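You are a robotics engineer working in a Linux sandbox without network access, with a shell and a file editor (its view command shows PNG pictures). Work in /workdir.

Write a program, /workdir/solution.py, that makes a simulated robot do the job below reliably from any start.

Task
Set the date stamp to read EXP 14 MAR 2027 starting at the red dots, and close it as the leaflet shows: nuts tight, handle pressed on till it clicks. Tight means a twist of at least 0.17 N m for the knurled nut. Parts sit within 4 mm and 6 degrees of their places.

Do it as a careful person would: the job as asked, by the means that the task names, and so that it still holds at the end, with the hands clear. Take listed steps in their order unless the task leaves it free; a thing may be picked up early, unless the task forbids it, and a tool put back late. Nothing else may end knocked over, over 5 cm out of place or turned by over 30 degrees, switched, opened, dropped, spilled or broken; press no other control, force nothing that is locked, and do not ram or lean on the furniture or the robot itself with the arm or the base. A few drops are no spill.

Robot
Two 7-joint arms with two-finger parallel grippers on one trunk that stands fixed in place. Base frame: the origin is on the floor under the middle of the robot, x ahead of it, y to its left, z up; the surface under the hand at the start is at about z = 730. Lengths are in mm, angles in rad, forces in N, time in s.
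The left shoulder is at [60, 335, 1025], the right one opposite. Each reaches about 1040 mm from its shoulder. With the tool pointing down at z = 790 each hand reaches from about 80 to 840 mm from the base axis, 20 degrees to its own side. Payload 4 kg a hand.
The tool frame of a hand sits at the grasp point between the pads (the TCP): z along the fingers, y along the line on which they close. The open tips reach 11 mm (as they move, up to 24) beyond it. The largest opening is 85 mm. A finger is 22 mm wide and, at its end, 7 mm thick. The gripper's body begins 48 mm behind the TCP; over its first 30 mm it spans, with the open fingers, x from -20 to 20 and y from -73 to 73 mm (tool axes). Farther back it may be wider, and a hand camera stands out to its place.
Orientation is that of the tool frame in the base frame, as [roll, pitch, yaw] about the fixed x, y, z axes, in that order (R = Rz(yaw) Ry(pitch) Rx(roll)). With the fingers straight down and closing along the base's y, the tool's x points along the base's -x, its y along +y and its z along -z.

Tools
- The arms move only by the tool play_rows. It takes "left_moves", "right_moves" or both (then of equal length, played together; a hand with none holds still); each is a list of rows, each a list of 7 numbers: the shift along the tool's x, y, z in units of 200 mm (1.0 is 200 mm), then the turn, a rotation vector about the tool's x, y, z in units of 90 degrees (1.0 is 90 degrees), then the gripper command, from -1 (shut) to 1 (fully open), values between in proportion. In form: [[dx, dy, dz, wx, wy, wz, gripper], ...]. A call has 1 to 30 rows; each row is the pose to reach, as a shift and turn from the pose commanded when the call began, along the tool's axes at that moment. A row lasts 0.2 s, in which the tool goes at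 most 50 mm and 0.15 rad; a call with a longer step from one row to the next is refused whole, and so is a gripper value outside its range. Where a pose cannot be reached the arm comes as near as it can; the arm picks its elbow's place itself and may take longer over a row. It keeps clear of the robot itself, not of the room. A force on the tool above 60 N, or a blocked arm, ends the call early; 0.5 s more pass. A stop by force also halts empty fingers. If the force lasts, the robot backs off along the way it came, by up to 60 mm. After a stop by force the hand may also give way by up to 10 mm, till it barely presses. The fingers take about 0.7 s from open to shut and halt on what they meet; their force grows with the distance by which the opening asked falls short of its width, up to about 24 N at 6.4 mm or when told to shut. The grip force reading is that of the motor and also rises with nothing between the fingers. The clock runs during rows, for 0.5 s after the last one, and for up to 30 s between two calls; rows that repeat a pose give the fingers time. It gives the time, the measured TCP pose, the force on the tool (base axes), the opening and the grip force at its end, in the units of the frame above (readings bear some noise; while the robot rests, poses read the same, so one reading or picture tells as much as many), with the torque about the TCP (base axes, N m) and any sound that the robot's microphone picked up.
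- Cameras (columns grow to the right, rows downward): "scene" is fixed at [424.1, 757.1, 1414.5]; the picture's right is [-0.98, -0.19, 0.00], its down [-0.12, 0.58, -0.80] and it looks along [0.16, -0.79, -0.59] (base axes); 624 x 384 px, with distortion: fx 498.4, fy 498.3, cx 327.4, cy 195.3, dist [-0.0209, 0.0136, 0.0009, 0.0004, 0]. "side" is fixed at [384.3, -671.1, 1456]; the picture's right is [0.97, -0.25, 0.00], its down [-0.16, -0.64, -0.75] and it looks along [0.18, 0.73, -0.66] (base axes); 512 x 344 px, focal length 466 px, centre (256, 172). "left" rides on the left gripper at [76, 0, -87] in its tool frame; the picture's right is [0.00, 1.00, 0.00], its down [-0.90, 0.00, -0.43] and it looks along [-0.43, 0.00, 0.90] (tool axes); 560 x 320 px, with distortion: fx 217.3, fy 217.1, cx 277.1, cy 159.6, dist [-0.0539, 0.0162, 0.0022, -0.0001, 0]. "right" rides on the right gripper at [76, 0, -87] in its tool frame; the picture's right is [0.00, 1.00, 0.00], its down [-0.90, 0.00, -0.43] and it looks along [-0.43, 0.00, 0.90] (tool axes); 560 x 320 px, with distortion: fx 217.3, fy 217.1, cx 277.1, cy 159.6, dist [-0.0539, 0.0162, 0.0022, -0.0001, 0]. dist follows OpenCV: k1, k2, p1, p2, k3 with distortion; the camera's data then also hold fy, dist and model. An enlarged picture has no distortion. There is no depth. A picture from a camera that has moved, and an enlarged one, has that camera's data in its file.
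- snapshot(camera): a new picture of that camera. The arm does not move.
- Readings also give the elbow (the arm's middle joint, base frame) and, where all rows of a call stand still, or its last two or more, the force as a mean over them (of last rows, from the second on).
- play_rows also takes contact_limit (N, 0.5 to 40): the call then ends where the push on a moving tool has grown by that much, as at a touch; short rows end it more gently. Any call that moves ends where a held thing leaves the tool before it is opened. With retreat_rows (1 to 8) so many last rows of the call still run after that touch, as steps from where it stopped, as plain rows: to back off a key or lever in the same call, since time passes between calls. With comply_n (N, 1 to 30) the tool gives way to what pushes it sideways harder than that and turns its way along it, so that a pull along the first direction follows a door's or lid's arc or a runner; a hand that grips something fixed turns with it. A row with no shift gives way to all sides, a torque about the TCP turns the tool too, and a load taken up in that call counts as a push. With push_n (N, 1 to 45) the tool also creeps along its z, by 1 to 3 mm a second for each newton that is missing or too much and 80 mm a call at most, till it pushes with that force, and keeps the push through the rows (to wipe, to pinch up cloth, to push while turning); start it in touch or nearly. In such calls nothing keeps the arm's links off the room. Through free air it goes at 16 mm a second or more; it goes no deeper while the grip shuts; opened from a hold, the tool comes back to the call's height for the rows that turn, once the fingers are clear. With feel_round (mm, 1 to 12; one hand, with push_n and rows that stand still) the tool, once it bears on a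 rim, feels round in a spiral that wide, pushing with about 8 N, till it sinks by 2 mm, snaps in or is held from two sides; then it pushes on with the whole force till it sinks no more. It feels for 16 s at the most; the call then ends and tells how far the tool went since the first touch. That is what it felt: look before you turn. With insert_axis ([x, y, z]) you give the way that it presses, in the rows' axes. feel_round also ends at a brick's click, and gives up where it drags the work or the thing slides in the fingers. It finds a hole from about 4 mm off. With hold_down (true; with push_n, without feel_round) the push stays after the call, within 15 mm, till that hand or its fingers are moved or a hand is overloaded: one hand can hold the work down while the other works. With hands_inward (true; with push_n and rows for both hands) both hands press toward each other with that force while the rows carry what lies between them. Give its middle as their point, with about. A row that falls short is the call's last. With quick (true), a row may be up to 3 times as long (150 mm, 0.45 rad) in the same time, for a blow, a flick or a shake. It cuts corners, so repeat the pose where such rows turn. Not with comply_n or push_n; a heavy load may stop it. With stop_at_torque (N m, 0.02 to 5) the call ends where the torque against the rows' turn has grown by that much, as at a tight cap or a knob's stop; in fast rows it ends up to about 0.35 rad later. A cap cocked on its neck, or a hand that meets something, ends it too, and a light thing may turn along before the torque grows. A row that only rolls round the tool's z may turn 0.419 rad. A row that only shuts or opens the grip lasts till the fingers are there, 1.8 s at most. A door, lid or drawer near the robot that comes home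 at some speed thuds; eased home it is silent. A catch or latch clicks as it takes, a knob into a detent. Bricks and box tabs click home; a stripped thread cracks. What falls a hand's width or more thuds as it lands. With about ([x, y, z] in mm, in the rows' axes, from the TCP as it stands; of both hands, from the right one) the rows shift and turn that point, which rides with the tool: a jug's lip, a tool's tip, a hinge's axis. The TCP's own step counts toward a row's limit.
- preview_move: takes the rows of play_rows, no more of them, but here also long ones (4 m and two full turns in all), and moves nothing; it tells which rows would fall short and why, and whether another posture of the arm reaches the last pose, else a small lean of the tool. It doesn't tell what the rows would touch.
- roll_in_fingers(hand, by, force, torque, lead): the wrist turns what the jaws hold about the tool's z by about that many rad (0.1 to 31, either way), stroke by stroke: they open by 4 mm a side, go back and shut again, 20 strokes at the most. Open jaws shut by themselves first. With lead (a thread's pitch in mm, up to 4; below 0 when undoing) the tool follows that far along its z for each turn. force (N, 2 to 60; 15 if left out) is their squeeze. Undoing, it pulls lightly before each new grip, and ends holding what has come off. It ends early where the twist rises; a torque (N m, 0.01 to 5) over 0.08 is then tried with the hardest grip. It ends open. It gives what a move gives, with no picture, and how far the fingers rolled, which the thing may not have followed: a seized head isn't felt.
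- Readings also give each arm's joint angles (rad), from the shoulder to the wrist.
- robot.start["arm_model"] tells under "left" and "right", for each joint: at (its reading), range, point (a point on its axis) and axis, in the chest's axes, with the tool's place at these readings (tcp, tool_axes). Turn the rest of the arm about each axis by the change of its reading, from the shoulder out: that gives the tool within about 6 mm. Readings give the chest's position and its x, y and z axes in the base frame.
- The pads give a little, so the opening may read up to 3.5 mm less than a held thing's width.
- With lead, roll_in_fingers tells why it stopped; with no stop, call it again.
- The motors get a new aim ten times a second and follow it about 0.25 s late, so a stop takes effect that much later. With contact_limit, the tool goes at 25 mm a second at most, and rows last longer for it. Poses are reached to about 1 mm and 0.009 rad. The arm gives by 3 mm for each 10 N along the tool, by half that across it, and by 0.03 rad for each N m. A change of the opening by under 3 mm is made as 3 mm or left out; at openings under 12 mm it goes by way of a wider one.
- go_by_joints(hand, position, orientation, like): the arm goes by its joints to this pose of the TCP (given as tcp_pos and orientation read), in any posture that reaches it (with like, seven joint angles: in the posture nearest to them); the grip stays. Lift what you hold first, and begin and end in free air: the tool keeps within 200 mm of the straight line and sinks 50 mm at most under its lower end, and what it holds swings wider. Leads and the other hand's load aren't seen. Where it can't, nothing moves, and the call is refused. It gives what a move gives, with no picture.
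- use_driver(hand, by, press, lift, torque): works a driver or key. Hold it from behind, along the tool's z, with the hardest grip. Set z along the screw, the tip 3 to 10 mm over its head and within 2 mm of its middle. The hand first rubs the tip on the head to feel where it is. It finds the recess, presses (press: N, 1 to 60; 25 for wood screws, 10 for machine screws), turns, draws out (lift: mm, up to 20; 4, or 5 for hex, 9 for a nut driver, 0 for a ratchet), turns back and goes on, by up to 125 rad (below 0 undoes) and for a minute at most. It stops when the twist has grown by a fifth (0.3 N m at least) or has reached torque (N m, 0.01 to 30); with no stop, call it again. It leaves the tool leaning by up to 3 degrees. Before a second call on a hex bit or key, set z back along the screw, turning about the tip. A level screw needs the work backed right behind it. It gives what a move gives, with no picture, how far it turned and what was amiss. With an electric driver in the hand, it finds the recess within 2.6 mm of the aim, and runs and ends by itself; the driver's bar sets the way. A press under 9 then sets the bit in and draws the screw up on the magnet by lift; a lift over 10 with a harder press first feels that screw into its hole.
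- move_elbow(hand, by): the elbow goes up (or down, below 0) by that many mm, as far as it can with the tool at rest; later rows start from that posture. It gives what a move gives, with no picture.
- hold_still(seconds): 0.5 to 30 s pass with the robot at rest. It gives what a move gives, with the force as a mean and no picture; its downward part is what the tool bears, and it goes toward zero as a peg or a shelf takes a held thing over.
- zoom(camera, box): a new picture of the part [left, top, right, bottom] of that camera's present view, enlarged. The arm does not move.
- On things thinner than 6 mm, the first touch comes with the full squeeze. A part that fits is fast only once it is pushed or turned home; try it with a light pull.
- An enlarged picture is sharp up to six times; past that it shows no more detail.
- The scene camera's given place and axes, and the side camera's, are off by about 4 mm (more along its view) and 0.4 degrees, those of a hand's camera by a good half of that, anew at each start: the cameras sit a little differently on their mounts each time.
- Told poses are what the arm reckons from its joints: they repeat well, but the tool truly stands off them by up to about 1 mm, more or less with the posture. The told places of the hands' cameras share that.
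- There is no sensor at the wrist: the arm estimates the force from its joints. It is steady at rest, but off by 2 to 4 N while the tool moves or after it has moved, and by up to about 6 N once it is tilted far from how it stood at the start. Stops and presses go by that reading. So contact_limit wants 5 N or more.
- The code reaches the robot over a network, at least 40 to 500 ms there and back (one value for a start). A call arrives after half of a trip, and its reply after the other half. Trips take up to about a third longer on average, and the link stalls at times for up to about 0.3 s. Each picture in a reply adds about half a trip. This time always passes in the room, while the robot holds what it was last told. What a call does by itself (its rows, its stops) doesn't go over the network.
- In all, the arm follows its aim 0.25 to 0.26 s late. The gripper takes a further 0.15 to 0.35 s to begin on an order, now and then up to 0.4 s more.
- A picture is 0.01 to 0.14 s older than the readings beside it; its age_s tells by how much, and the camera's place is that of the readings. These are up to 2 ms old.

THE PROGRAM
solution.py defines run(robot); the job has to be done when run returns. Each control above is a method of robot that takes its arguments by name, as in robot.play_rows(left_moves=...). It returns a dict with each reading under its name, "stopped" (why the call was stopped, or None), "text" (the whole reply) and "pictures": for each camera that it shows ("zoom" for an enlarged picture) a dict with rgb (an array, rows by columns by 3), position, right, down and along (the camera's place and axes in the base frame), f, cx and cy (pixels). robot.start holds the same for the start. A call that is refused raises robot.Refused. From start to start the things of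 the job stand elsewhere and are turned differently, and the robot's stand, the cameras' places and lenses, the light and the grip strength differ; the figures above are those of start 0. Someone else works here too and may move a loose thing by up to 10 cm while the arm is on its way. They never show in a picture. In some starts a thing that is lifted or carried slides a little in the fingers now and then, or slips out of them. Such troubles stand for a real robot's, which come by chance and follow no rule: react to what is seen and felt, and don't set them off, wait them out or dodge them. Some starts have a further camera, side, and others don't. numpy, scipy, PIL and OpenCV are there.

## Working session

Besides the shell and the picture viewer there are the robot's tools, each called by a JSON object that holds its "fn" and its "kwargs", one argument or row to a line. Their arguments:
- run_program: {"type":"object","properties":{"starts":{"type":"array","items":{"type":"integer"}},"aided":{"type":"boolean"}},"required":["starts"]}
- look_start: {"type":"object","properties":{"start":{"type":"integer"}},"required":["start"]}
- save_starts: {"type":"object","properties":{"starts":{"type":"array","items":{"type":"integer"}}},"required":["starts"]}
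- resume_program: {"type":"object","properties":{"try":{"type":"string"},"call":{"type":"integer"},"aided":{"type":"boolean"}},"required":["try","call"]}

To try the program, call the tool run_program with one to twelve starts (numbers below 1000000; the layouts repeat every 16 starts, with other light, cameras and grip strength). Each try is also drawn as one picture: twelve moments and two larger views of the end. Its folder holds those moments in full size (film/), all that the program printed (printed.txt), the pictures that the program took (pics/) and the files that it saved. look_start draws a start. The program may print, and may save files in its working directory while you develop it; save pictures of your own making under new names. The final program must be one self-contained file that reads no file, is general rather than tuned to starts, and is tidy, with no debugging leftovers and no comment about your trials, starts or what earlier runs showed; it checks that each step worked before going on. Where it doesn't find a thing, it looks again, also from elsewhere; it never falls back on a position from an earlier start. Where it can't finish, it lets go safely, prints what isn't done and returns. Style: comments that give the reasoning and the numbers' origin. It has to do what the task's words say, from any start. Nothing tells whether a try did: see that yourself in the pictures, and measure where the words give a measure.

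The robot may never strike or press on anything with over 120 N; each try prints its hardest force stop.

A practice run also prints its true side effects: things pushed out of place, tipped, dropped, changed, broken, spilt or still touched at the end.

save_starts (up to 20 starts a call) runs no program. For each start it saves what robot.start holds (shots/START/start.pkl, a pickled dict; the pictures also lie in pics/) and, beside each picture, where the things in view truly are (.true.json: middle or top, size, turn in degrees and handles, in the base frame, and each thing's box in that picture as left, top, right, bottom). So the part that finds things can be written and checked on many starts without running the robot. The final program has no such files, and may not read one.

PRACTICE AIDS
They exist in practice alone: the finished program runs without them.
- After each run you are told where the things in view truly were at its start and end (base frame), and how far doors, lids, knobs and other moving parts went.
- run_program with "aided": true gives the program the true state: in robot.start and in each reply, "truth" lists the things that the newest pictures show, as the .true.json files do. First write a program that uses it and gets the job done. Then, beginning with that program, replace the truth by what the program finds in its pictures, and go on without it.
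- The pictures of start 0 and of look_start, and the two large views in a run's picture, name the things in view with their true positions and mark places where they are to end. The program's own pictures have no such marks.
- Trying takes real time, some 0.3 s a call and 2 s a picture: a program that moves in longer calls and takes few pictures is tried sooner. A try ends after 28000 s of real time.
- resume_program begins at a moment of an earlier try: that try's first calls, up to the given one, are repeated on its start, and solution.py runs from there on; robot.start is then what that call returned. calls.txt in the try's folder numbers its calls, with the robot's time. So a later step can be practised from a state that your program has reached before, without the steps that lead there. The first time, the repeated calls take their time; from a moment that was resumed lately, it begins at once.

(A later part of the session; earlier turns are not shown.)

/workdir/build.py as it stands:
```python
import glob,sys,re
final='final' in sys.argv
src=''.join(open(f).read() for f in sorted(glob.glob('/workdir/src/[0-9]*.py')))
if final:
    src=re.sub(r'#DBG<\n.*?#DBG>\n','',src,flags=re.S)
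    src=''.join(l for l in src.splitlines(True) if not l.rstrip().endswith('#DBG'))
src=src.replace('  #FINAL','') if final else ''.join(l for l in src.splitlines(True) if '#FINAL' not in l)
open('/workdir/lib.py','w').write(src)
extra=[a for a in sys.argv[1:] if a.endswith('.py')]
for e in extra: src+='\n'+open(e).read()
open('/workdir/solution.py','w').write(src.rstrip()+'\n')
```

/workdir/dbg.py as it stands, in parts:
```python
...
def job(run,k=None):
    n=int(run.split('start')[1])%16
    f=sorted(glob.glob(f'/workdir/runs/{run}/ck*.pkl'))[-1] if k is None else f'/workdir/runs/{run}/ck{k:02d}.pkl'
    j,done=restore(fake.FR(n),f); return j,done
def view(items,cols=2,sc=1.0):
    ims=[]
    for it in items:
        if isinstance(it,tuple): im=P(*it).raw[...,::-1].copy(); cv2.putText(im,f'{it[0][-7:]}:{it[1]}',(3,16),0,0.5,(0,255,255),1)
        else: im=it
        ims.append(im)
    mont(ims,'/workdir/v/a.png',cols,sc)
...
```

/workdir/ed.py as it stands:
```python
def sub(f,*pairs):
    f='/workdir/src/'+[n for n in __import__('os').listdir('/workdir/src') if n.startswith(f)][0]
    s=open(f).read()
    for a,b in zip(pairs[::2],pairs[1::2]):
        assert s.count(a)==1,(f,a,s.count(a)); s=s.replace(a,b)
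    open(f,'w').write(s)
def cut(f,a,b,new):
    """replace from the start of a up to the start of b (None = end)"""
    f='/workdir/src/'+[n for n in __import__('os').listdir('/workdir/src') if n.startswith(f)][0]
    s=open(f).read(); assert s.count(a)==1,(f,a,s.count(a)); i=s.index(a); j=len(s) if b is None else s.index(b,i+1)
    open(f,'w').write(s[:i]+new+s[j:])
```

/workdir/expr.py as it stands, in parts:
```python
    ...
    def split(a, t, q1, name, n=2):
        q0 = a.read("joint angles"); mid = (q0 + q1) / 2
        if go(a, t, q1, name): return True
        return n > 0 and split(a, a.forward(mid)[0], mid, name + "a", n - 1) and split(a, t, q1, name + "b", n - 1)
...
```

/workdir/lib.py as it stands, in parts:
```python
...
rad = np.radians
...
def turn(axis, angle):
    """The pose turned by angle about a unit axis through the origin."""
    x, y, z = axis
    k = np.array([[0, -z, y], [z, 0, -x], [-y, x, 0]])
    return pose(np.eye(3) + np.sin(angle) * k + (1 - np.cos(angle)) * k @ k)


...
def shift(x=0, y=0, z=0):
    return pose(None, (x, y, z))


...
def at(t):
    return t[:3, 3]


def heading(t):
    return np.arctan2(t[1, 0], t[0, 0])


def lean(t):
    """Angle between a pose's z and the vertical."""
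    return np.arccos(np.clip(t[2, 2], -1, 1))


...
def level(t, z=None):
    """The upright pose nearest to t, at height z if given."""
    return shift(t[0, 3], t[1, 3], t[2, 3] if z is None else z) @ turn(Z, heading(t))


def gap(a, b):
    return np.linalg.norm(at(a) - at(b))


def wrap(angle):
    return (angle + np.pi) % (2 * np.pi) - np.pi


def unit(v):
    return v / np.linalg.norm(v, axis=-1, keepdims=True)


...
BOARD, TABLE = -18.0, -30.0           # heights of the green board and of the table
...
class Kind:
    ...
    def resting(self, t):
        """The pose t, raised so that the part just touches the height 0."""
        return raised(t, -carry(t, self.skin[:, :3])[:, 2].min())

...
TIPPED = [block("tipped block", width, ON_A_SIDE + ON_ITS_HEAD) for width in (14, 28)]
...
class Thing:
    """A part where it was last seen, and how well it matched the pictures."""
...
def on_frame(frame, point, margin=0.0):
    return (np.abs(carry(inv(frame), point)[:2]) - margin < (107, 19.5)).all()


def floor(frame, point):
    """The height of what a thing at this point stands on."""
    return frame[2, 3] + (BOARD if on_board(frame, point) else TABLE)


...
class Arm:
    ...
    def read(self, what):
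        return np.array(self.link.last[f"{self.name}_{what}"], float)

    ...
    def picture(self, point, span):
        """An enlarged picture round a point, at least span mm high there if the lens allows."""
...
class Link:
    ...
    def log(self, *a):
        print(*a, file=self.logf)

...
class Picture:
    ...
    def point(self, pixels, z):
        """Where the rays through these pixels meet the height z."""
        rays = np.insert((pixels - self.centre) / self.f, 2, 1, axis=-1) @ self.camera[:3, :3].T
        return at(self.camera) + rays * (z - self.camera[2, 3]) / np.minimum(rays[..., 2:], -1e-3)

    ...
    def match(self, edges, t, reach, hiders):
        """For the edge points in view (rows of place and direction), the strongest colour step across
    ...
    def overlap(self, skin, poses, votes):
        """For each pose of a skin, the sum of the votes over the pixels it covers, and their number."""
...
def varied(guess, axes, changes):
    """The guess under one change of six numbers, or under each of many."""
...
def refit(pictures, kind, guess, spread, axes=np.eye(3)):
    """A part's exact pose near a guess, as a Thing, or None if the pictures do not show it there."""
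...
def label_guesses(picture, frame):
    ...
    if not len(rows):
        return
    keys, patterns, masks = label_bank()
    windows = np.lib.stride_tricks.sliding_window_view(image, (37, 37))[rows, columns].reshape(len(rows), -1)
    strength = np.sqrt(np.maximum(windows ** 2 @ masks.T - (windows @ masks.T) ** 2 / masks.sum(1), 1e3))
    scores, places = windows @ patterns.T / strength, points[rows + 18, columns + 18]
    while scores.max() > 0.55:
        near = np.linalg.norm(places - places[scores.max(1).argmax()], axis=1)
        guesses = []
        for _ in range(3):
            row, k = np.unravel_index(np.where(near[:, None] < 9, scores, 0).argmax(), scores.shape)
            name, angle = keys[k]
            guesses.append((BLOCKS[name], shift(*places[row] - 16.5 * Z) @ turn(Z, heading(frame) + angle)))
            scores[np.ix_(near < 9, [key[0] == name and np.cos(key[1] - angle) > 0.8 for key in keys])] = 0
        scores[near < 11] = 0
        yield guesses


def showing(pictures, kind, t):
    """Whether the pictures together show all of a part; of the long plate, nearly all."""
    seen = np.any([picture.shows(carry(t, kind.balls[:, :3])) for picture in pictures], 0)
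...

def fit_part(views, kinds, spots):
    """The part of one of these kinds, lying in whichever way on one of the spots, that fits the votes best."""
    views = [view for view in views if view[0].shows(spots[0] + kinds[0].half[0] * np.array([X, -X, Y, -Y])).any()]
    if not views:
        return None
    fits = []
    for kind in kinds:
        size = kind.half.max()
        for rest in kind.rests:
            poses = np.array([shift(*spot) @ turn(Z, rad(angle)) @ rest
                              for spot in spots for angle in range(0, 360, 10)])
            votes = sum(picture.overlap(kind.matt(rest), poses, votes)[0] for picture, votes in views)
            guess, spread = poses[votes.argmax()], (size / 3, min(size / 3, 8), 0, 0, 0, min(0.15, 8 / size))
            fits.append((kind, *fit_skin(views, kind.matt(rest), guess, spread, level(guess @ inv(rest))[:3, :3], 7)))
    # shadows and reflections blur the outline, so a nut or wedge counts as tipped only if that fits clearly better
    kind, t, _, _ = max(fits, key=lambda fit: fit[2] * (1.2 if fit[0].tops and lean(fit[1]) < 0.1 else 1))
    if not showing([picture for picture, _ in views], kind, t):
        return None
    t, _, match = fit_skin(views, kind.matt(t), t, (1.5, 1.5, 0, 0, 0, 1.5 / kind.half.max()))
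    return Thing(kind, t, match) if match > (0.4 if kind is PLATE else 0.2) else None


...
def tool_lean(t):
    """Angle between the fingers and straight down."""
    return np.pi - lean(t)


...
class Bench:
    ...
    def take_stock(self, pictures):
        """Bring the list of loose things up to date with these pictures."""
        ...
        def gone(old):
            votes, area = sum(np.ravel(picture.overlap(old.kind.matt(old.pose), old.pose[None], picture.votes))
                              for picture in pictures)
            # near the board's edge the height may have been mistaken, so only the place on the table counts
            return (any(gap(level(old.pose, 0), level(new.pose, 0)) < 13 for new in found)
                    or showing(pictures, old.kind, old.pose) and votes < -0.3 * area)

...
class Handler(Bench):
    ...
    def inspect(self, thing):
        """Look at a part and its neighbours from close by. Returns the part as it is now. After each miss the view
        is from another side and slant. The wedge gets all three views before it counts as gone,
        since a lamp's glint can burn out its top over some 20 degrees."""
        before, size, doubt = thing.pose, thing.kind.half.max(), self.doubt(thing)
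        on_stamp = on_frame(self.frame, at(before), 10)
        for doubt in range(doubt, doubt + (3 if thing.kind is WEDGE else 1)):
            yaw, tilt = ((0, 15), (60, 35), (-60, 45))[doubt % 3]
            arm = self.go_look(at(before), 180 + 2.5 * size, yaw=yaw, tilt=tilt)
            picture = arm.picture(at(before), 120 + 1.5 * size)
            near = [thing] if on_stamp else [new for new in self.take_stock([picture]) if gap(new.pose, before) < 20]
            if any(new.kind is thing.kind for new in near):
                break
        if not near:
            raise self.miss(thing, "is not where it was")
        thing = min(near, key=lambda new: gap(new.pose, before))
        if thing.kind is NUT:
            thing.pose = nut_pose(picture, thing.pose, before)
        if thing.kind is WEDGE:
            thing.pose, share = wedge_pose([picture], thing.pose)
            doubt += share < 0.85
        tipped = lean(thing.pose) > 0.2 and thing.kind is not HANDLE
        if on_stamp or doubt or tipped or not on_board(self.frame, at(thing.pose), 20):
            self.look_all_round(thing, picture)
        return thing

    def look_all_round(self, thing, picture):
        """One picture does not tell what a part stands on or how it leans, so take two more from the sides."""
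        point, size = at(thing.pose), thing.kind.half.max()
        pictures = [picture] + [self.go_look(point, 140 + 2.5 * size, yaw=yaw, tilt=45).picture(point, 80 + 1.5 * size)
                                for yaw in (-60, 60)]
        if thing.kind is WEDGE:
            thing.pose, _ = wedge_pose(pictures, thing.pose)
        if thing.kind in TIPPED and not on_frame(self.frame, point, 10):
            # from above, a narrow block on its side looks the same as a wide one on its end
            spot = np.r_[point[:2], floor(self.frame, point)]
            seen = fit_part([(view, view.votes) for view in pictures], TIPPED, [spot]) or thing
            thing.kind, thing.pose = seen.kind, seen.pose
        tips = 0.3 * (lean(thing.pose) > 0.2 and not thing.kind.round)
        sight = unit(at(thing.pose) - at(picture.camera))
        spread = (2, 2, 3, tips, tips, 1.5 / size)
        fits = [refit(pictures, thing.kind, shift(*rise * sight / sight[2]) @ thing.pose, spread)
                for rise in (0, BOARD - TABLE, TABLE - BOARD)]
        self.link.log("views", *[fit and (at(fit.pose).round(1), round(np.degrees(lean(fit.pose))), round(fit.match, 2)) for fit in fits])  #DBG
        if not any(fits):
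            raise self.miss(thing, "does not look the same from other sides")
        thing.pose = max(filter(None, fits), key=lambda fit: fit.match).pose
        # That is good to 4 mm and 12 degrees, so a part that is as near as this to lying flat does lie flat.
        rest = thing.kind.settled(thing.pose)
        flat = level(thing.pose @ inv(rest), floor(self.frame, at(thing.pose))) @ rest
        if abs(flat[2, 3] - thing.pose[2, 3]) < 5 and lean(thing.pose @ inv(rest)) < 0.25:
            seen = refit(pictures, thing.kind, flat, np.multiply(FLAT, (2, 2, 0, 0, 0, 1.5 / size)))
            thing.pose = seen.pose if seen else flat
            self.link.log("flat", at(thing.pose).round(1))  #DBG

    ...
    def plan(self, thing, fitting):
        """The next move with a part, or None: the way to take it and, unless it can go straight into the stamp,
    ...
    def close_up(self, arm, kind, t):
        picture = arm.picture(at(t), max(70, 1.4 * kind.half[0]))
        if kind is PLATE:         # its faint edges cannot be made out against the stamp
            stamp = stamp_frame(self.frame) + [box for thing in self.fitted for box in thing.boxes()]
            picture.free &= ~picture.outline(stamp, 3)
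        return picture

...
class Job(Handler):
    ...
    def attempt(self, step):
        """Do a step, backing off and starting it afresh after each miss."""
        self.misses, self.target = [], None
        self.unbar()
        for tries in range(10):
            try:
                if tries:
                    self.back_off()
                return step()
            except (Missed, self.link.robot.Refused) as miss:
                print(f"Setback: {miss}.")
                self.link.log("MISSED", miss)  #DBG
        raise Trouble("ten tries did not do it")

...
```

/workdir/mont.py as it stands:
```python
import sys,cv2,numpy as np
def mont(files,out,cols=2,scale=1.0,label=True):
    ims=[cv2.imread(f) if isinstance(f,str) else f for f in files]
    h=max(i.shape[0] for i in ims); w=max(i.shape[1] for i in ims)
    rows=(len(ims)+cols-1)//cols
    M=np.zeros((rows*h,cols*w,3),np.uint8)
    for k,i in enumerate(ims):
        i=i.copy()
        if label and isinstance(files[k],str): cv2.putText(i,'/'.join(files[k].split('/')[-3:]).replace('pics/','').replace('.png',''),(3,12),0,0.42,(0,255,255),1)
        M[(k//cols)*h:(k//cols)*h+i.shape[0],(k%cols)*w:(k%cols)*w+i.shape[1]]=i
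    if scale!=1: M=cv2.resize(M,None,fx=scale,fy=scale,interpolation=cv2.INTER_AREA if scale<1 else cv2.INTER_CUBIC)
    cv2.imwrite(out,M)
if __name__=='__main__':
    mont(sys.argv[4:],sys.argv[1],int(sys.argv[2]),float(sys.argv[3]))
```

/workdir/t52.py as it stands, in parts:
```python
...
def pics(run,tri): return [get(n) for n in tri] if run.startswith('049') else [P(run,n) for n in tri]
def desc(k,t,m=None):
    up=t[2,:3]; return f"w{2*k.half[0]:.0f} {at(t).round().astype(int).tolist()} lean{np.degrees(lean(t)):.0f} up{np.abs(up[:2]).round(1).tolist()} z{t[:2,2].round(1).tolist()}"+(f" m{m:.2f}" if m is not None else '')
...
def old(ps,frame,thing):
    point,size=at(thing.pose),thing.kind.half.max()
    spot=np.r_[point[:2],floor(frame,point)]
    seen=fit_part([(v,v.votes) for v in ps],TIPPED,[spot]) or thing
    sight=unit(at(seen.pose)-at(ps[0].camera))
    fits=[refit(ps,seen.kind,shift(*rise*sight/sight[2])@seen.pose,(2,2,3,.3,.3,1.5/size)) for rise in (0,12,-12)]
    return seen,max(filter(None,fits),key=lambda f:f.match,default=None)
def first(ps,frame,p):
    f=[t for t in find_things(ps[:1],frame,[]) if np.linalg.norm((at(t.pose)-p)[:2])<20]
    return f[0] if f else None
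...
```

```bash
cd /workdir && cat > t53.py <<'EOF'
from t52 import *
def leaning(pictures, kind, spot):
    for axis in (X, Y):
        poses = np.array([shift(*spot) @ turn(Z, rad(yaw)) @ kind.resting(turn(axis, rad(50))) for yaw in range(0, 360, 10)])
        yield poses[sum(picture.overlap(kind.skin, poses, picture.votes)[0] for picture in pictures).argmax()]
for run,tri,frame,p in cases:
    ps=pics(run,tri); th=first(ps,frame,p); point=at(th.pose)
    seen,fit=old(ps,frame,th); k=seen.kind
    fits=[refit(ps,k,g,(2,2,3,.3,.3,.09)) for g in leaning(ps,k,np.r_[point[:2],floor(frame,point)])]
    best=max(filter(None,[fit]+fits),key=lambda f:f.match)
    print(run[-12:],tri[0],'|',desc(k,best.pose,best.match),'| old',round(float(fit.match),2),[f and (round(float(f.match),2),round(np.degrees(lean(f.pose))),round(gap(f.pose,best.pose))) for f in fits])
EOF
python3 t53.py
```

```text
049_start130 292 | w14 [721, 336, 744] lean52 up[0.8, 0.0] z[0.0, -0.8] m0.80 | old 0.8 [(0.57, 63, 2), (0.8, 52, 0)]
049_start130 308 | w14 [721, 336, 743] lean52 up[0.8, 0.0] z[0.0, -0.8] m0.78 | old 0.57 [(0.4, 38, 6), (0.78, 52, 0)]
049_start130 355 | w14 [723, 337, 741] lean53 up[0.8, 0.0] z[0.0, -0.8] m0.71 | old 0.63 [(0.59, 17, 43), (0.71, 53, 0)]
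049_start130 649 | w14 [721, 336, 744] lean52 up[0.8, 0.0] z[0.0, -0.8] m0.80 | old 0.62 [(0.56, 59, 1), (0.8, 52, 0)]
049_start130 851 | w14 [724, 337, 740] lean52 up[0.8, 0.0] z[0.0, -0.8] m0.69 | old 0.58 [(0.61, 4, 13), (0.69, 52, 0)]
033_start82 243 | w14 [720, 336, 744] lean53 up[0.8, 0.0] z[0.0, -0.8] m0.83 | old 0.83 [(0.59, 60, 2), (0.83, 53, 0)]
033_start88 144 | w14 [703, -369, 736] lean93 up[1.0, 0.2] z[0.0, -1.0] m0.70 | old 0.7 [(0.46, 37, 4), (0.51, 36, 4)]
033_start88 191 | w14 [703, -369, 736] lean93 up[1.0, 0.1] z[0.0, -1.0] m0.70 | old 0.7 [(0.49, 43, 4), (0.49, 34, 5)]
033_start88 214 | w14 [537, -65, 748] lean94 up[1.0, 0.1] z[0.0, -1.0] m0.78 | old 0.78 [(0.43, 91, 6), (0.49, 88, 5)]
035_start98 313 | w14 [721, 338, 745] lean52 up[0.8, 0.0] z[0.0, -0.8] m0.82 | old 0.62 [(0.58, 60, 1), (0.82, 52, 0)]
035_start98 327 | w14 [720, 338, 745] lean52 up[0.8, 0.0] z[0.0, -0.8] m0.81 | old 0.44 [(0.56, 60, 1), (0.81, 52, 0)]
035_start98 375 | w14 [721, 338, 745] lean54 up[0.8, 0.0] z[0.0, -0.8] m0.81 | old 0.74 [(0.6, 59, 2), (0.81, 54, 0)]
040_start104 147 | w14 [703, -368, 735] lean93 up[1.0, 0.2] z[0.0, -1.0] m0.79 | old 0.79 [(0.53, 34, 5), (0.54, 37, 5)]
040_start104 200 | w14 [703, -368, 735] lean89 up[1.0, 0.2] z[0.0, -1.0] m0.85 | old 0.85 [(0.57, 50, 6), (0.74, 42, 8)]
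040_start109 134 | w14 [619, -20, 751] lean93 up[0.0, 1.0] z[-1.0, 0.1] m0.68 | old 0.68 [(0.44, 88, 5), None]
040_start114 243 | w14 [720, 337, 745] lean52 up[0.8, 0.0] z[0.0, -0.8] m0.87 | old 0.87 [(0.6, 62, 1), (0.87, 52, 0)]
041_start121 137 | w14 [608, 32, 748] lean93 up[1.0, 0.0] z[-0.5, -0.9] m0.91 | old 0.91 [(0.46, 76, 5), (0.48, 82, 6)]
047_start120 144 | w14 [703, -368, 736] lean89 up[1.0, 0.2] z[-0.0, -1.0] m0.84 | old 0.84 [(0.63, 36, 6), (0.63, 35, 5)]
047_start120 194 | w14 [702, -369, 736] lean86 up[1.0, 0.2] z[0.0, -1.0] m0.84 | old 0.84 [(0.71, 46, 5), (0.78, 40, 5)]
047_start904 145 | w14 [703, -368, 736] lean94 up[1.0, 0.2] z[0.0, -1.0] m0.76 | old 0.76 [(0.53, 36, 8), (0.51, 34, 4)]
047_start98 297 | w14 [720, 338, 744] lean52 up[0.8, 0.0] z[0.0, -0.8] m0.83 | old 0.79 [(0.62, 49, 1), (0.83, 52, 0)]
050_start130 289 | w14 [721, 337, 744] lean52 up[0.8, 0.0] z[0.0, -0.8] m0.80 | old 0.8 [(0.69, 55, 3), (0.8, 52, 0)]
050_start146 243 | w14 [721, 338, 745] lean52 up[0.8, 0.0] z[0.0, -0.8] m0.84 | old 0.84 [(0.6, 56, 1), (0.84, 52, 0)]
```

```bash
cd /workdir && cat > e_tmp.py <<'EOF'
from ed import *
cut('80','        if thing.kind in TIPPED and not on_frame(self.frame, point, 10):','        self.link.log("views"','''        guesses = []
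        if thing.kind in TIPPED and not on_frame(self.frame, point, 10):
            # from above, a narrow block on its side looks the same as a wide one on its end
            spot = np.r_[point[:2], floor(self.frame, point)]
            seen = fit_part([(view, view.votes) for view in pictures], TIPPED, [spot]) or thing
            thing.kind, thing.pose = seen.kind, seen.pose
            guesses += leaning(pictures, thing.kind, spot)
        sight = unit(at(thing.pose) - at(picture.camera))
        guesses += [shift(*rise * sight / sight[2]) @ thing.pose for rise in (0, BOARD - TABLE, TABLE - BOARD)]
        tips = 0.3 * (lean(thing.pose) > 0.2 and not thing.kind.round)
        fits = [refit(pictures, thing.kind, guess, (2, 2, 3, tips, tips, 1.5 / size)) for guess in guesses]
''')
sub('50','''def fit_part(views, kinds, spots):''','''def leaning(pictures, kind, spot):
    """Rough poses for a block that leans on something at a spot, half tipped about either of its level axes."""
    for axis in (X, Y):
        rest = kind.resting(turn(axis, rad(50)))
        poses = np.array([shift(*spot) @ turn(Z, rad(angle)) @ rest for angle in range(0, 360, 10)])
        yield poses[sum(picture.overlap(kind.skin, poses, picture.votes)[0] for picture in pictures).argmax()]


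def fit_part(views, kinds, spots):''')
EOF
python3 e_tmp.py; python3 build.py; cat > t54.py <<'EOF'
from t52 import *
j,_=job('050_start130',6)
j.link.log=lambda *a:None
old_things=[t for t in j.things if np.linalg.norm(at(t.pose)[:2]-(720,337))>25]
def report(th):
    j.things=old_things+[th]; t0=time.process_time(); m=j.plan(th,None)
    return (m and (m[0][0].name,np.degrees([heading(m[0][2]),tool_lean(m[0][2])]).round().tolist(),float(m[0][3]),round(m[0][1].merit,2)),round(time.process_time()-t0,1))
good=None
for run,tri,frame,p in cases:
    if abs(p[1]-337)>10: continue
    ps=pics(run,tri); th=first(ps,frame,p); it=iter(ps[1:]); j.frame=frame
    class A: picture=staticmethod(lambda *a:next(it))
    j.go_look=lambda *a,**k:A
    j.look_all_round(th,ps[0])
    print(run,tri[0],desc(th.kind,th.pose),report(th),flush=True)
    if good is None: good=(th.kind,th.pose,frame)
k,t,j.frame=good; rng=np.random.default_rng(0)
for _ in range(14):
    d=rng.standard_normal(6)*(1.5,1.5,2,.06,.06,.06)
    print(d.round(2),report(Thing(k,varied(t,np.eye(3),d))),flush=True)
EOF
python3 t54.py
```

```text
049_start130 292 w14 [721, 336, 744] lean52 up[0.8, 0.0] z[0.0, -0.8] (('left', [-89.0, 26.0], 38.0, np.float64(0.83)), 2.9)
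049_start130 308 w14 [721, 336, 743] lean52 up[0.8, 0.0] z[0.0, -0.8] (('left', [-89.0, 26.0], 38.0, np.float64(0.83)), 0.3)
049_start130 355 w14 [722, 337, 742] lean54 up[0.8, 0.0] z[0.0, -0.8] (('left', [-89.0, 24.0], 38.0, np.float64(0.83)), 0.3)
049_start130 649 w14 [721, 336, 743] lean54 up[0.8, 0.0] z[0.0, -0.8] (('left', [-89.0, 24.0], 38.0, np.float64(0.83)), 0.3)
049_start130 851 w14 [723, 337, 741] lean53 up[0.8, 0.0] z[0.0, -0.8] (('left', [-89.0, 25.0], 38.0, np.float64(0.83)), 0.3)
033_start82 243 w14 [720, 336, 744] lean52 up[0.8, 0.0] z[0.0, -0.8] (('left', [-90.0, 26.0], 38.0, np.float64(0.83)), 0.3)
035_start98 313 w14 [720, 338, 745] lean52 up[0.8, 0.0] z[0.0, -0.8] (('left', [90.0, 13.0], 38.0, np.float64(0.55)), 0.5)
035_start98 327 w14 [720, 338, 744] lean52 up[0.8, 0.0] z[0.0, -0.8] (('left', [-89.0, 26.0], 38.0, np.float64(0.83)), 0.3)
035_start98 375 w14 [721, 338, 745] lean52 up[0.8, 0.0] z[0.0, -0.8] (('left', [90.0, 13.0], 38.0, np.float64(0.55)), 0.5)
040_start114 243 w14 [720, 337, 745] lean52 up[0.8, 0.0] z[0.0, -0.8] (('left', [91.0, 13.0], 38.0, np.float64(0.55)), 0.5)
047_start98 297 w14 [720, 338, 744] lean52 up[0.8, 0.0] z[0.0, -0.8] (('left', [-90.0, 26.0], 38.0, np.float64(0.83)), 0.3)
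050_start130 289 w14 [721, 337, 744] lean52 up[0.8, 0.0] z[0.0, -0.8] (('left', [-89.0, 26.0], 38.0, np.float64(0.83)), 0.3)
050_start146 243 w14 [721, 338, 745] lean52 up[0.8, 0.0] z[0.0, -0.8] (('left', [91.0, 13.0], 38.0, np.float64(0.55)), 0.5)
[ 0.19 -0.2   1.28  0.01 -0.03  0.02] (('left', [92.0, 3.0], 38.0, np.float64(0.47)), 0.5)
[ 1.96  1.42 -1.41 -0.08 -0.04  0.  ] (('left', [90.0, 17.0], 38.0, np.float64(0.55)), 0.5)
[-3.49 -0.33 -2.49 -0.04 -0.03 -0.02] (('left', [-91.0, 28.0], 38.0, np.float64(0.5)), 0.3)
[ 0.62  1.56 -0.26  0.08 -0.04  0.02] (('left', [-89.0, 21.0], 38.0, np.float64(0.83)), 0.3)
[ 1.36  0.14 -1.49 -0.06 -0.03  0.01] (('left', [-89.0, 29.0], 38.0, np.float64(0.55)), 0.3)
[-1.51 -0.31 -0.32  0.03  0.01  0.02] (('left', [-88.0, 24.0], 38.0, np.float64(0.83)), 0.3)
[-0.98 -0.19  1.57  0.09 -0.08  0.09] (('left', [-86.0, 21.0], 38.0, np.float64(0.55)), 0.3)
[ 2.02  1.17  0.53 -0.02  0.09  0.12] (('left', [98.0, 6.0], 38.0, np.float64(0.47)), 0.4)
[ 2.7   1.97  0.71 -0.07 -0.    0.04] (('left', [-87.0, 3.0], 38.0, np.float64(0.41)), 0.5)
[-1.93  0.59  0.86  0.04 -0.07 -0.04] (('left', [-93.0, 24.0], 38.0, np.float64(0.83)), 0.3)
[-0.65 -1.75  3.48 -0.03  0.02 -0.02] (('left', [90.0, 5.0], 38.0, np.float64(0.47)), 0.5)
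[ 2.38  1.98  1.27 -0.13  0.    0.04] (('left', [93.0, 1.0], 38.0, np.float64(0.93)), 0.1)
[ 1.51 -0.93  3.64 -0.08 -0.04  0.06] (('left', [94.0, 8.0], 38.0, np.float64(0.47)), 0.4)
[ 0.07  3.    0.38 -0.04 -0.02 -0.07] (('left', [-93.0, 5.0], 38.0, np.float64(0.72)), 8.2)
```

```bash
cd /workdir && grep -h -o " 2\[7[0-9]*, 3[0-9]*, 7[0-9]*\]/0:[0-9.]*" runs/050_start130/log.txt runs/050_start146/log.txt runs/047_start98/log.txt runs/040_start114/log.txt runs/035_start98/log.txt; cat > e_tmp.py <<'EOF'
from ed import *
sub('10','''def wrap(angle):''','''def level_gap(a, b):
    """The gap as seen from above, for where a height may have been mistaken."""
    return np.linalg.norm((at(a) - at(b))[:2])


def wrap(angle):''')
sub('70','''            # near the board's edge the height may have been mistaken, so only the place on the table counts
            return (any(gap(level(old.pose, 0), level(new.pose, 0)) < 13 for new in found)''','''            return (any(level_gap(old.pose, new.pose) < 13 for new in found)''')
sub('80','''            near = [thing] if on_stamp else [new for new in self.take_stock([picture]) if gap(new.pose, before) < 20]
''','''            found = [thing] if on_stamp else self.take_stock([picture])
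            near = [new for new in found if level_gap(new.pose, before) < 20]
''','thing = min(near, key=lambda new: gap(new.pose, before))','thing = min(near, key=lambda new: level_gap(new.pose, before))')
EOF
python3 e_tmp.py; python3 build.py
```

```text
 2[723, 312, 759]/0:0.91
 2[722, 311, 760]/0:0.92
 2[721, 312, 760]/0:0.90
 2[723, 311, 760]/0:0.87
 2[721, 312, 760]/0:0.90
```

```bash
cd /workdir && grep -n -B16 -A5 "MISSED the left arm found no clear way" runs/048_start120/log.txt | cut -c1-210; grep -c "no clear way" runs/04[0178]*/log.txt runs/035*/log.txt | grep -v ":0"
```

```text
860-  [621] picture right f581.5
861-lift [ 0.  0. 50.] [0. 0. 0.]
862-  [622] 1596.5 play_rows right  p[595.4, -92.9, 824.4] F[0.4, 0.6, -0.1] T[-0.23, 0.15, -0.23] w35.1 g37.8 
863-put [594.1  94.3 777.5] [135.  55.]
864-  [623] 1597.8 go_by_joints right  p[595.5, -92.8, 874.8] F[0.5, 0.7, -0.2] T[-0.3, -0.03, -0.24] w35.1 g37.7 
865-  [624] 1603.3 go_by_joints right  p[569.8, 91.5, 1007.3] F[0.9, -2.1, -0.3] T[0.0, 0.05, 0.22] w34.9 g37.9 
866-  [625] 1604.6 go_by_joints right  p[584.9, 103.9, 856.7] F[0.7, -1.2, -1.3] T[-0.19, 0.02, 0.0] w34.9 g37.4 
867-  [626] 1608.1 play_rows right {'contact_limit': 8.0} p[584.5, 104.7, 805.4] F[0.2, -2.0, 2.2] T[-0.21, -0.18, 0.24] w34.9 g38.1 
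868-  [627] 1609.9 play_rows right  p[584.0, 103.8, 803.5] F[0.9, -1.0, 0.1] T[0.0, -0.01, 0.31] w52.4 g0.0 
869-  [628] 1611.1 play_rows right  p[571.8, 115.0, 844.9] F[-0.1, -1.4, -0.4] T[-0.18, -0.08, 0.2] w52.4 g0.1 
870-  [629] 1616.1 go_by_joints right  p[550.0, 69.3, 941.5] F[1.7, 0.3, -2.0] T[-0.23, 0.14, 0.02] w52.4 g0.1 
871-  [630] picture right f473.1
872-stock handle[594, 93, 778]/0:0.86
873-pick handle left [593.8  92.8 777.5] [581.9  93.6 768.9] [-4. 55.] 51.0 [12.   0.  -8.6] 0.89
874-  [631] 1618.8 play_rows left  p[370.1, 399.6, 1170.0] F[1.3, -0.3, -0.8] T[-0.3, 0.23, 0.05] w50.8 g0.0 
875-  [632] 1622.4 go_by_joints right  p[369.4, -400.1, 1170.8] F[2.2, 0.6, -0.7] T[-0.18, 0.25, -0.06] w52.4 g0.1 
876:MISSED the left arm found no clear way
877-  [633] 1627.7 go_by_joints left  p[549.6, 117.9, 940.8] F[-0.1, 2.6, -0.5] T[-0.67, -0.01, -0.03] w50.8 g0.0 
878-  [634] picture left f465.8
879-stock 5[565, 10, 760]/0:0.99 handle[594, 93, 778]/0:0.88
880-pick handle left [594.   92.7 777.5] [588.3 103.2 768.9] [-61.  55.] 51.0 [12.   0.  -8.6] 0.89
881-  [635] 1637.3 go_by_joints left  p[580.4, 117.5, 860.3] F[0.2, 1.0, -2.5] T[-0.81, -0.2, -0.01] w50.8 g0.1 
runs/040_start110/log.txt:9
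runs/040_start112/log.txt:1
runs/041_start116/log.txt:1
runs/041_start122/log.txt:10
runs/047_start941/log.txt:1
runs/048_start120/log.txt:1
runs/035_start96/log.txt:1
```

```bash
cd /workdir && cat > t55.py <<'EOF'
import glob,re,collections
n=collections.Counter(); d=collections.Counter(); ev=[]
for lg in sorted(glob.glob('runs/0[345]*/log.txt')):
    run=lg.split('/')[1]
    if int(run[:3])<35: continue
    key=None; L=open(lg).read().split('\n')
    for i,l in enumerate(L):
        m=re.match(r'pick (.*?) (left|right) \[(.*?)\] \[(.*?)\] \[(.*?)\] ([\d.]+) \[(.*?)\] ([-\d.]+)',l)
        if m:
            k=m[1] if m[1] in('handle','nut','wedge','plate','tipped block') else 'block'
            key=(k,tuple(round(abs(float(x))) for x in m[7].split()) if k=='handle' else ()); i0=i; g=None
        if l.startswith('lift') and key: n[key]+=1; il=i
        if 'left the fingers' in l:
            d[key]+=1
            if key[0]=='handle': ev.append((run,key[1],[ (x.split()[2],re.search(r' w([\d.]+) g([\d.]+)',x).groups()) for x in L[il:i] if re.search(r' w([\d.]+) g',x)]))
for k in sorted(n): print(k,n[k],d[k])
for e in ev: print(e[0],e[1],' '.join(f'{a[:2]}:{w}/{g}' for a,(w,g) in e[2]))
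EOF
python3 t55.py
```

```text
Traceback (most recent call last):
  File "/workdir/t55.py", line 15, in <module>
    if key[0]=='handle': ev.append((run,key[1],[ (x.split()[2],re.search(r' w([\d.]+) g([\d.]+)',x).groups()) for x in L[il:i] if re.search(r' w([\d.]+) g',x)]))
                                                                                                                         ^^
NameError: name 'il' is not defined. Did you mean: 'i'?
```

```bash
cd /workdir && sed -i "s/i0=i; g=None/il=i; n[key]+=1/; s/^        if l.startswith('lift').*$//" t55.py && python3 t55.py
```

```text
('block', ()) 480 8
('handle', (12, 0, 9)) 57 2
('handle', (12, 6, 0)) 3 0
('handle', (13, 0, 22)) 1 0
('handle', (13, 3, 0)) 2 0
('handle', (14, 0, 30)) 50 3
('handle', (16, 0, 24)) 8 0
('handle', (17, 0, 20)) 12 0
('handle', (17, 0, 22)) 2 0
('handle', (17, 0, 25)) 1 0
('handle', (18, 0, 26)) 2 0
('nut', ()) 128 3
('plate', ()) 49 1
('tipped block', ()) 25 0
('wedge', ()) 72 6
035_start92 (14, 0, 30) pl:52.4/0.1 go:52.4/0.2 pl:52.4/0.1 pl:52.4/0.0 pl:52.4/0.0 pl:35.4/30.9 pl:34.7/0.1 go:0.0/20.0
040_start105 (12, 0, 9) pl:52.1/0.0 go:52.1/0.0 go:52.1/0.0 pl:52.1/0.0 pl:52.1/0.0 pl:52.1/0.0 pl:22.1/34.9 pl:22.1/34.2 go:0.0/28.2
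040_start106 (12, 0, 9) pl:51.9/0.1 go:52.8/0.0 go:51.9/0.1 pl:51.9/0.2 pl:51.9/0.1 pl:22.3/45.0 pl:22.3/44.7 go:0.0/36.4
047_start913 (14, 0, 30) go:52.8/0.0 pl:52.8/0.1 pl:52.8/0.1 pl:35.2/25.5 pl:35.2/25.0 go:35.2/26.2 go:0.0/20.9
047_start98 (14, 0, 30) pl:47.3/0.0 go:47.3/0.1 pl:47.3/0.1 pl:47.3/0.1 pl:35.4/37.1 pl:35.4/36.7 go:35.4/37.1 go:35.4/37.1 go:35.4/37.3 go:0.0/29.5
```

```bash
cd /workdir && for s in 137 129 135 136 139; do echo "== $s"; awk '{printf "%s:%s ", $1, substr($4,1,1)}' runs/049_start$s/calls.txt | tr ' ' '\n' | awk -F: '{a[NR]=$0; k[NR]=$2; if($2=="r")last=NR} END{for(i=last;i<=NR;i++){ if((i-last)%20==0) printf " [%d]",i; printf "%s",k[i]}; print ""}'; done; ls runs/049_start137/pics | grep png | sort -n | tail -48 | tr '\n' ' '; grep -n "#DBG" src/*.py | grep -v "link.log" | cut -c1-140
```

```text
== 137
 [483]rpgzpggzppzppggpppgz [503]pgzppzpppgggpppgzpgg [523]zppzpppgggzgzgzgzgzp [543]gzppzppggzgzgzgzgzpg [563]zppzpppgppppgzggzppz [583]pppgzgzgzgzgzpgzppzp [603]ppgggppppgzpggzppzpp [623]ggggzzppppppgggpzppp [643]ppg
== 129
 [551]rpgzpggzppzppgppppgz [571]gzppzppgggpppgzpggzp [591]pzppggggzgzgzgzgzgzg [611]zgzgzgzgzgzgzgzgzgzg [631]zgzgzgzgzpgzppzpppgg [651]ggppgzgzgzgzgzpgzppz [671]ppggpppgzpgzggzppzpp [691]pggzzppppppgggpzpppp [711]pg
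== 135
 [553]rpggzpgzppzpppgggppp [573]gzpggzppzpppgggzgzgz [593]gzgzpggzppzpppgggppp [613]gzpggzggzppzpppgggzg [633]zgzgzgzpgzppzppggggp [653]ppgzpggzppzpppgzzppp [673]pppgggpzppppppg
== 136
 [521]rpggzpgzppzppggpppgz [541]gzppzpppgggzgzgzgzgz [561]pgzppzpppgggpppgzpgg [581]zppzppgggggzzppppppg [601]gpzpppg
== 139
 [431]rpgzpgzppzpppggppgzg [451]zgzgzpgzppzpppggpppg [471]zpggzppzpppgzzpppppp [491]ggpzppppppg
473_zoom.png 476_zoom.png 480_zoom.png 481_zoom.png 493_zoom.png 505_zoom.png 514_zoom.png 523_zoom.png 532_zoom.png 540_zoom.png 544_zoom.png 547_zoom.png 556_zoom.png 559_zoom.png 562_zoom.png 574_zoom.png 578_zoom.png 581_zoom.png 589_zoom.png 591_zoom.png 593_zoom.png 595_zoom.png 598_zoom.png 601_zoom.png 604_zoom.png 609_zoom.png 611_zoom.png 613_zoom.png 615_zoom.png 617_zoom.png 620_zoom.png 623_zoom.png 634_zoom.png 637_zoom.png 640_zoom.png 645_zoom.png 647_zoom.png 649_zoom.png 651_zoom.png 653_zoom.png 656_zoom.png 659_zoom.png 673_zoom.png 677_zoom.png 680_zoom.png 688_zoom.png 689_zoom.png 700_zoom.png src/30_arm.py:225:        self.link.keep(self, data)  #DBG
src/30_arm.py:235:        self.calls, self.pics, self.logf = 0, 0, open("log.txt", "w", buffering=1)  #DBG
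src/30_arm.py:240:        self.note(control, arguments)  #DBG
src/30_arm.py:242:#DBG<
src/30_arm.py:263:#DBG>
src/70_bench.py:92:                except self.link.robot.Refused as refusal:  #DBG
src/70_bench.py:94:                    continue  #DBG
src/80_handling.py:300:        self.close_up(arm, kind, thing.pose)  #DBG
src/90_job.py:236:#DBG<
src/90_job.py:277:#DBG>
src/90_job.py:281:    job, done = restore(robot) if robot.start["clock"] > 0 else (None, -1)  #DBG
src/90_job.py:282:    if job is None:  #DBG
src/90_job.py:283:        job = Job(robot)  #DBG
src/90_job.py:286:    total, steps = len(steps), steps[done + 1:]  #DBG
src/90_job.py:291:            job.checkpoint(total - len(steps) - 1)  #DBG
```

```bash
cd /workdir && python3 - <<'EOF'
import cv2,numpy as np
from mont import mont
out=[]
for n in (540,544,547,556,559,562,574,578,581,589,598,601,604,609,617,620,623,634,637,640,645,653,656,659,673,677,680,688):
    im=cv2.resize(cv2.imread(f'runs/049_start137/pics/{n}_zoom.png'),(280,160),interpolation=cv2.INTER_AREA); cv2.putText(im,str(n),(2,14),0,0.5,(0,255,255),1); out.append(im)
mont(out,'v/a.png',5,0.9)
EOF
sed -n '500,590p' runs/049_start137/calls.txt | awk '{printf "%s:%s%s ",$1,$2,substr($4,1,1)}'
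```

```text
500:1390.3p 501:1394.2g 502:1394.4z 503:1396.7p 504:1402.8g 505:1403.0z 506:1404.5p 507:1406.2p 508:1406.5z 509:1407.6p 510:1409.3p 511:1411.0p 512:1412.4g 513:1417.9g 514:1419.8g 515:1423.3p 516:1424.8p 517:1426.1p 518:1431.6g 519:1431.8z 520:1434.5p 521:1438.5g 522:1446.8g 523:1447.0z 524:1448.7p 525:1450.2p 526:1450.4z 527:1451.7p 528:1453.6p 529:1455.3p 530:1457.7g 531:1461.2g 532:1470.1g 533:1470.3z 534:1472.7g 535:1472.9z 536:1474.7g 537:1474.9z 538:1477.8g 539:1478.0z 540:1481.8g 541:1482.0z 542:1493.9p 543:1495.7g 544:1495.9z 545:1497.3p 546:1498.8p 547:1499.0z 548:1501.2p 549:1503.1p 550:1507.5g 551:1511.5g 552:1511.7z 553:1514.0g 554:1514.2z 555:1516.4g 556:1516.6z 557:1519.2g 558:1519.5z 559:1525.2g 560:1525.4z 561:1538.0p 562:1541.0g 563:1541.2z 564:1542.6p 565:1544.3p 566:1544.5z 567:1545.7p 568:1547.4p 569:1549.1p 570:1554.5g 571:1558.3p 572:1559.2p 573:1560.7p 574:1562.0p 575:1568.7g 576:1568.8z 577:1573.3g 578:1578.7g 579:1578.9z 580:1580.3p 581:1581.8p 582:1582.0z 583:1583.2p 584:1584.7p 585:1586.1p 586:1592.6g 587:1592.8z 588:1594.8g 589:1595.0z 590:1597.1g 
```

View /workdir/v/a.png

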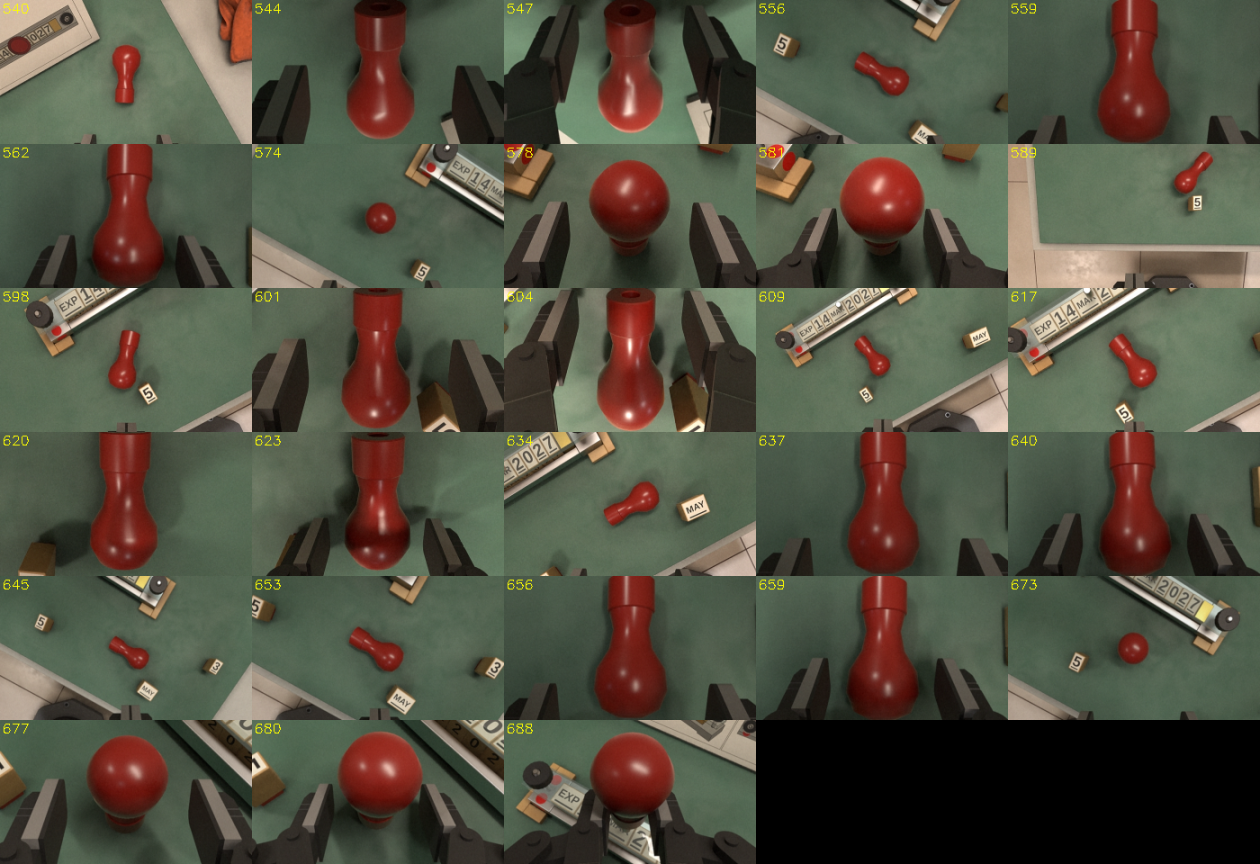

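```bash
cd /workdir && python3 - <<'EOF'
from ed import *
sub('80','        self.close_up(arm, kind, thing.pose)  #DBG\n','')
sub('90','for tries in range(10):','for tries in range(15):','ten tries did not do it','fifteen tries did not do it')
EOF
python3 build.py && cp -r src src_051
```

```text
(no output)
```

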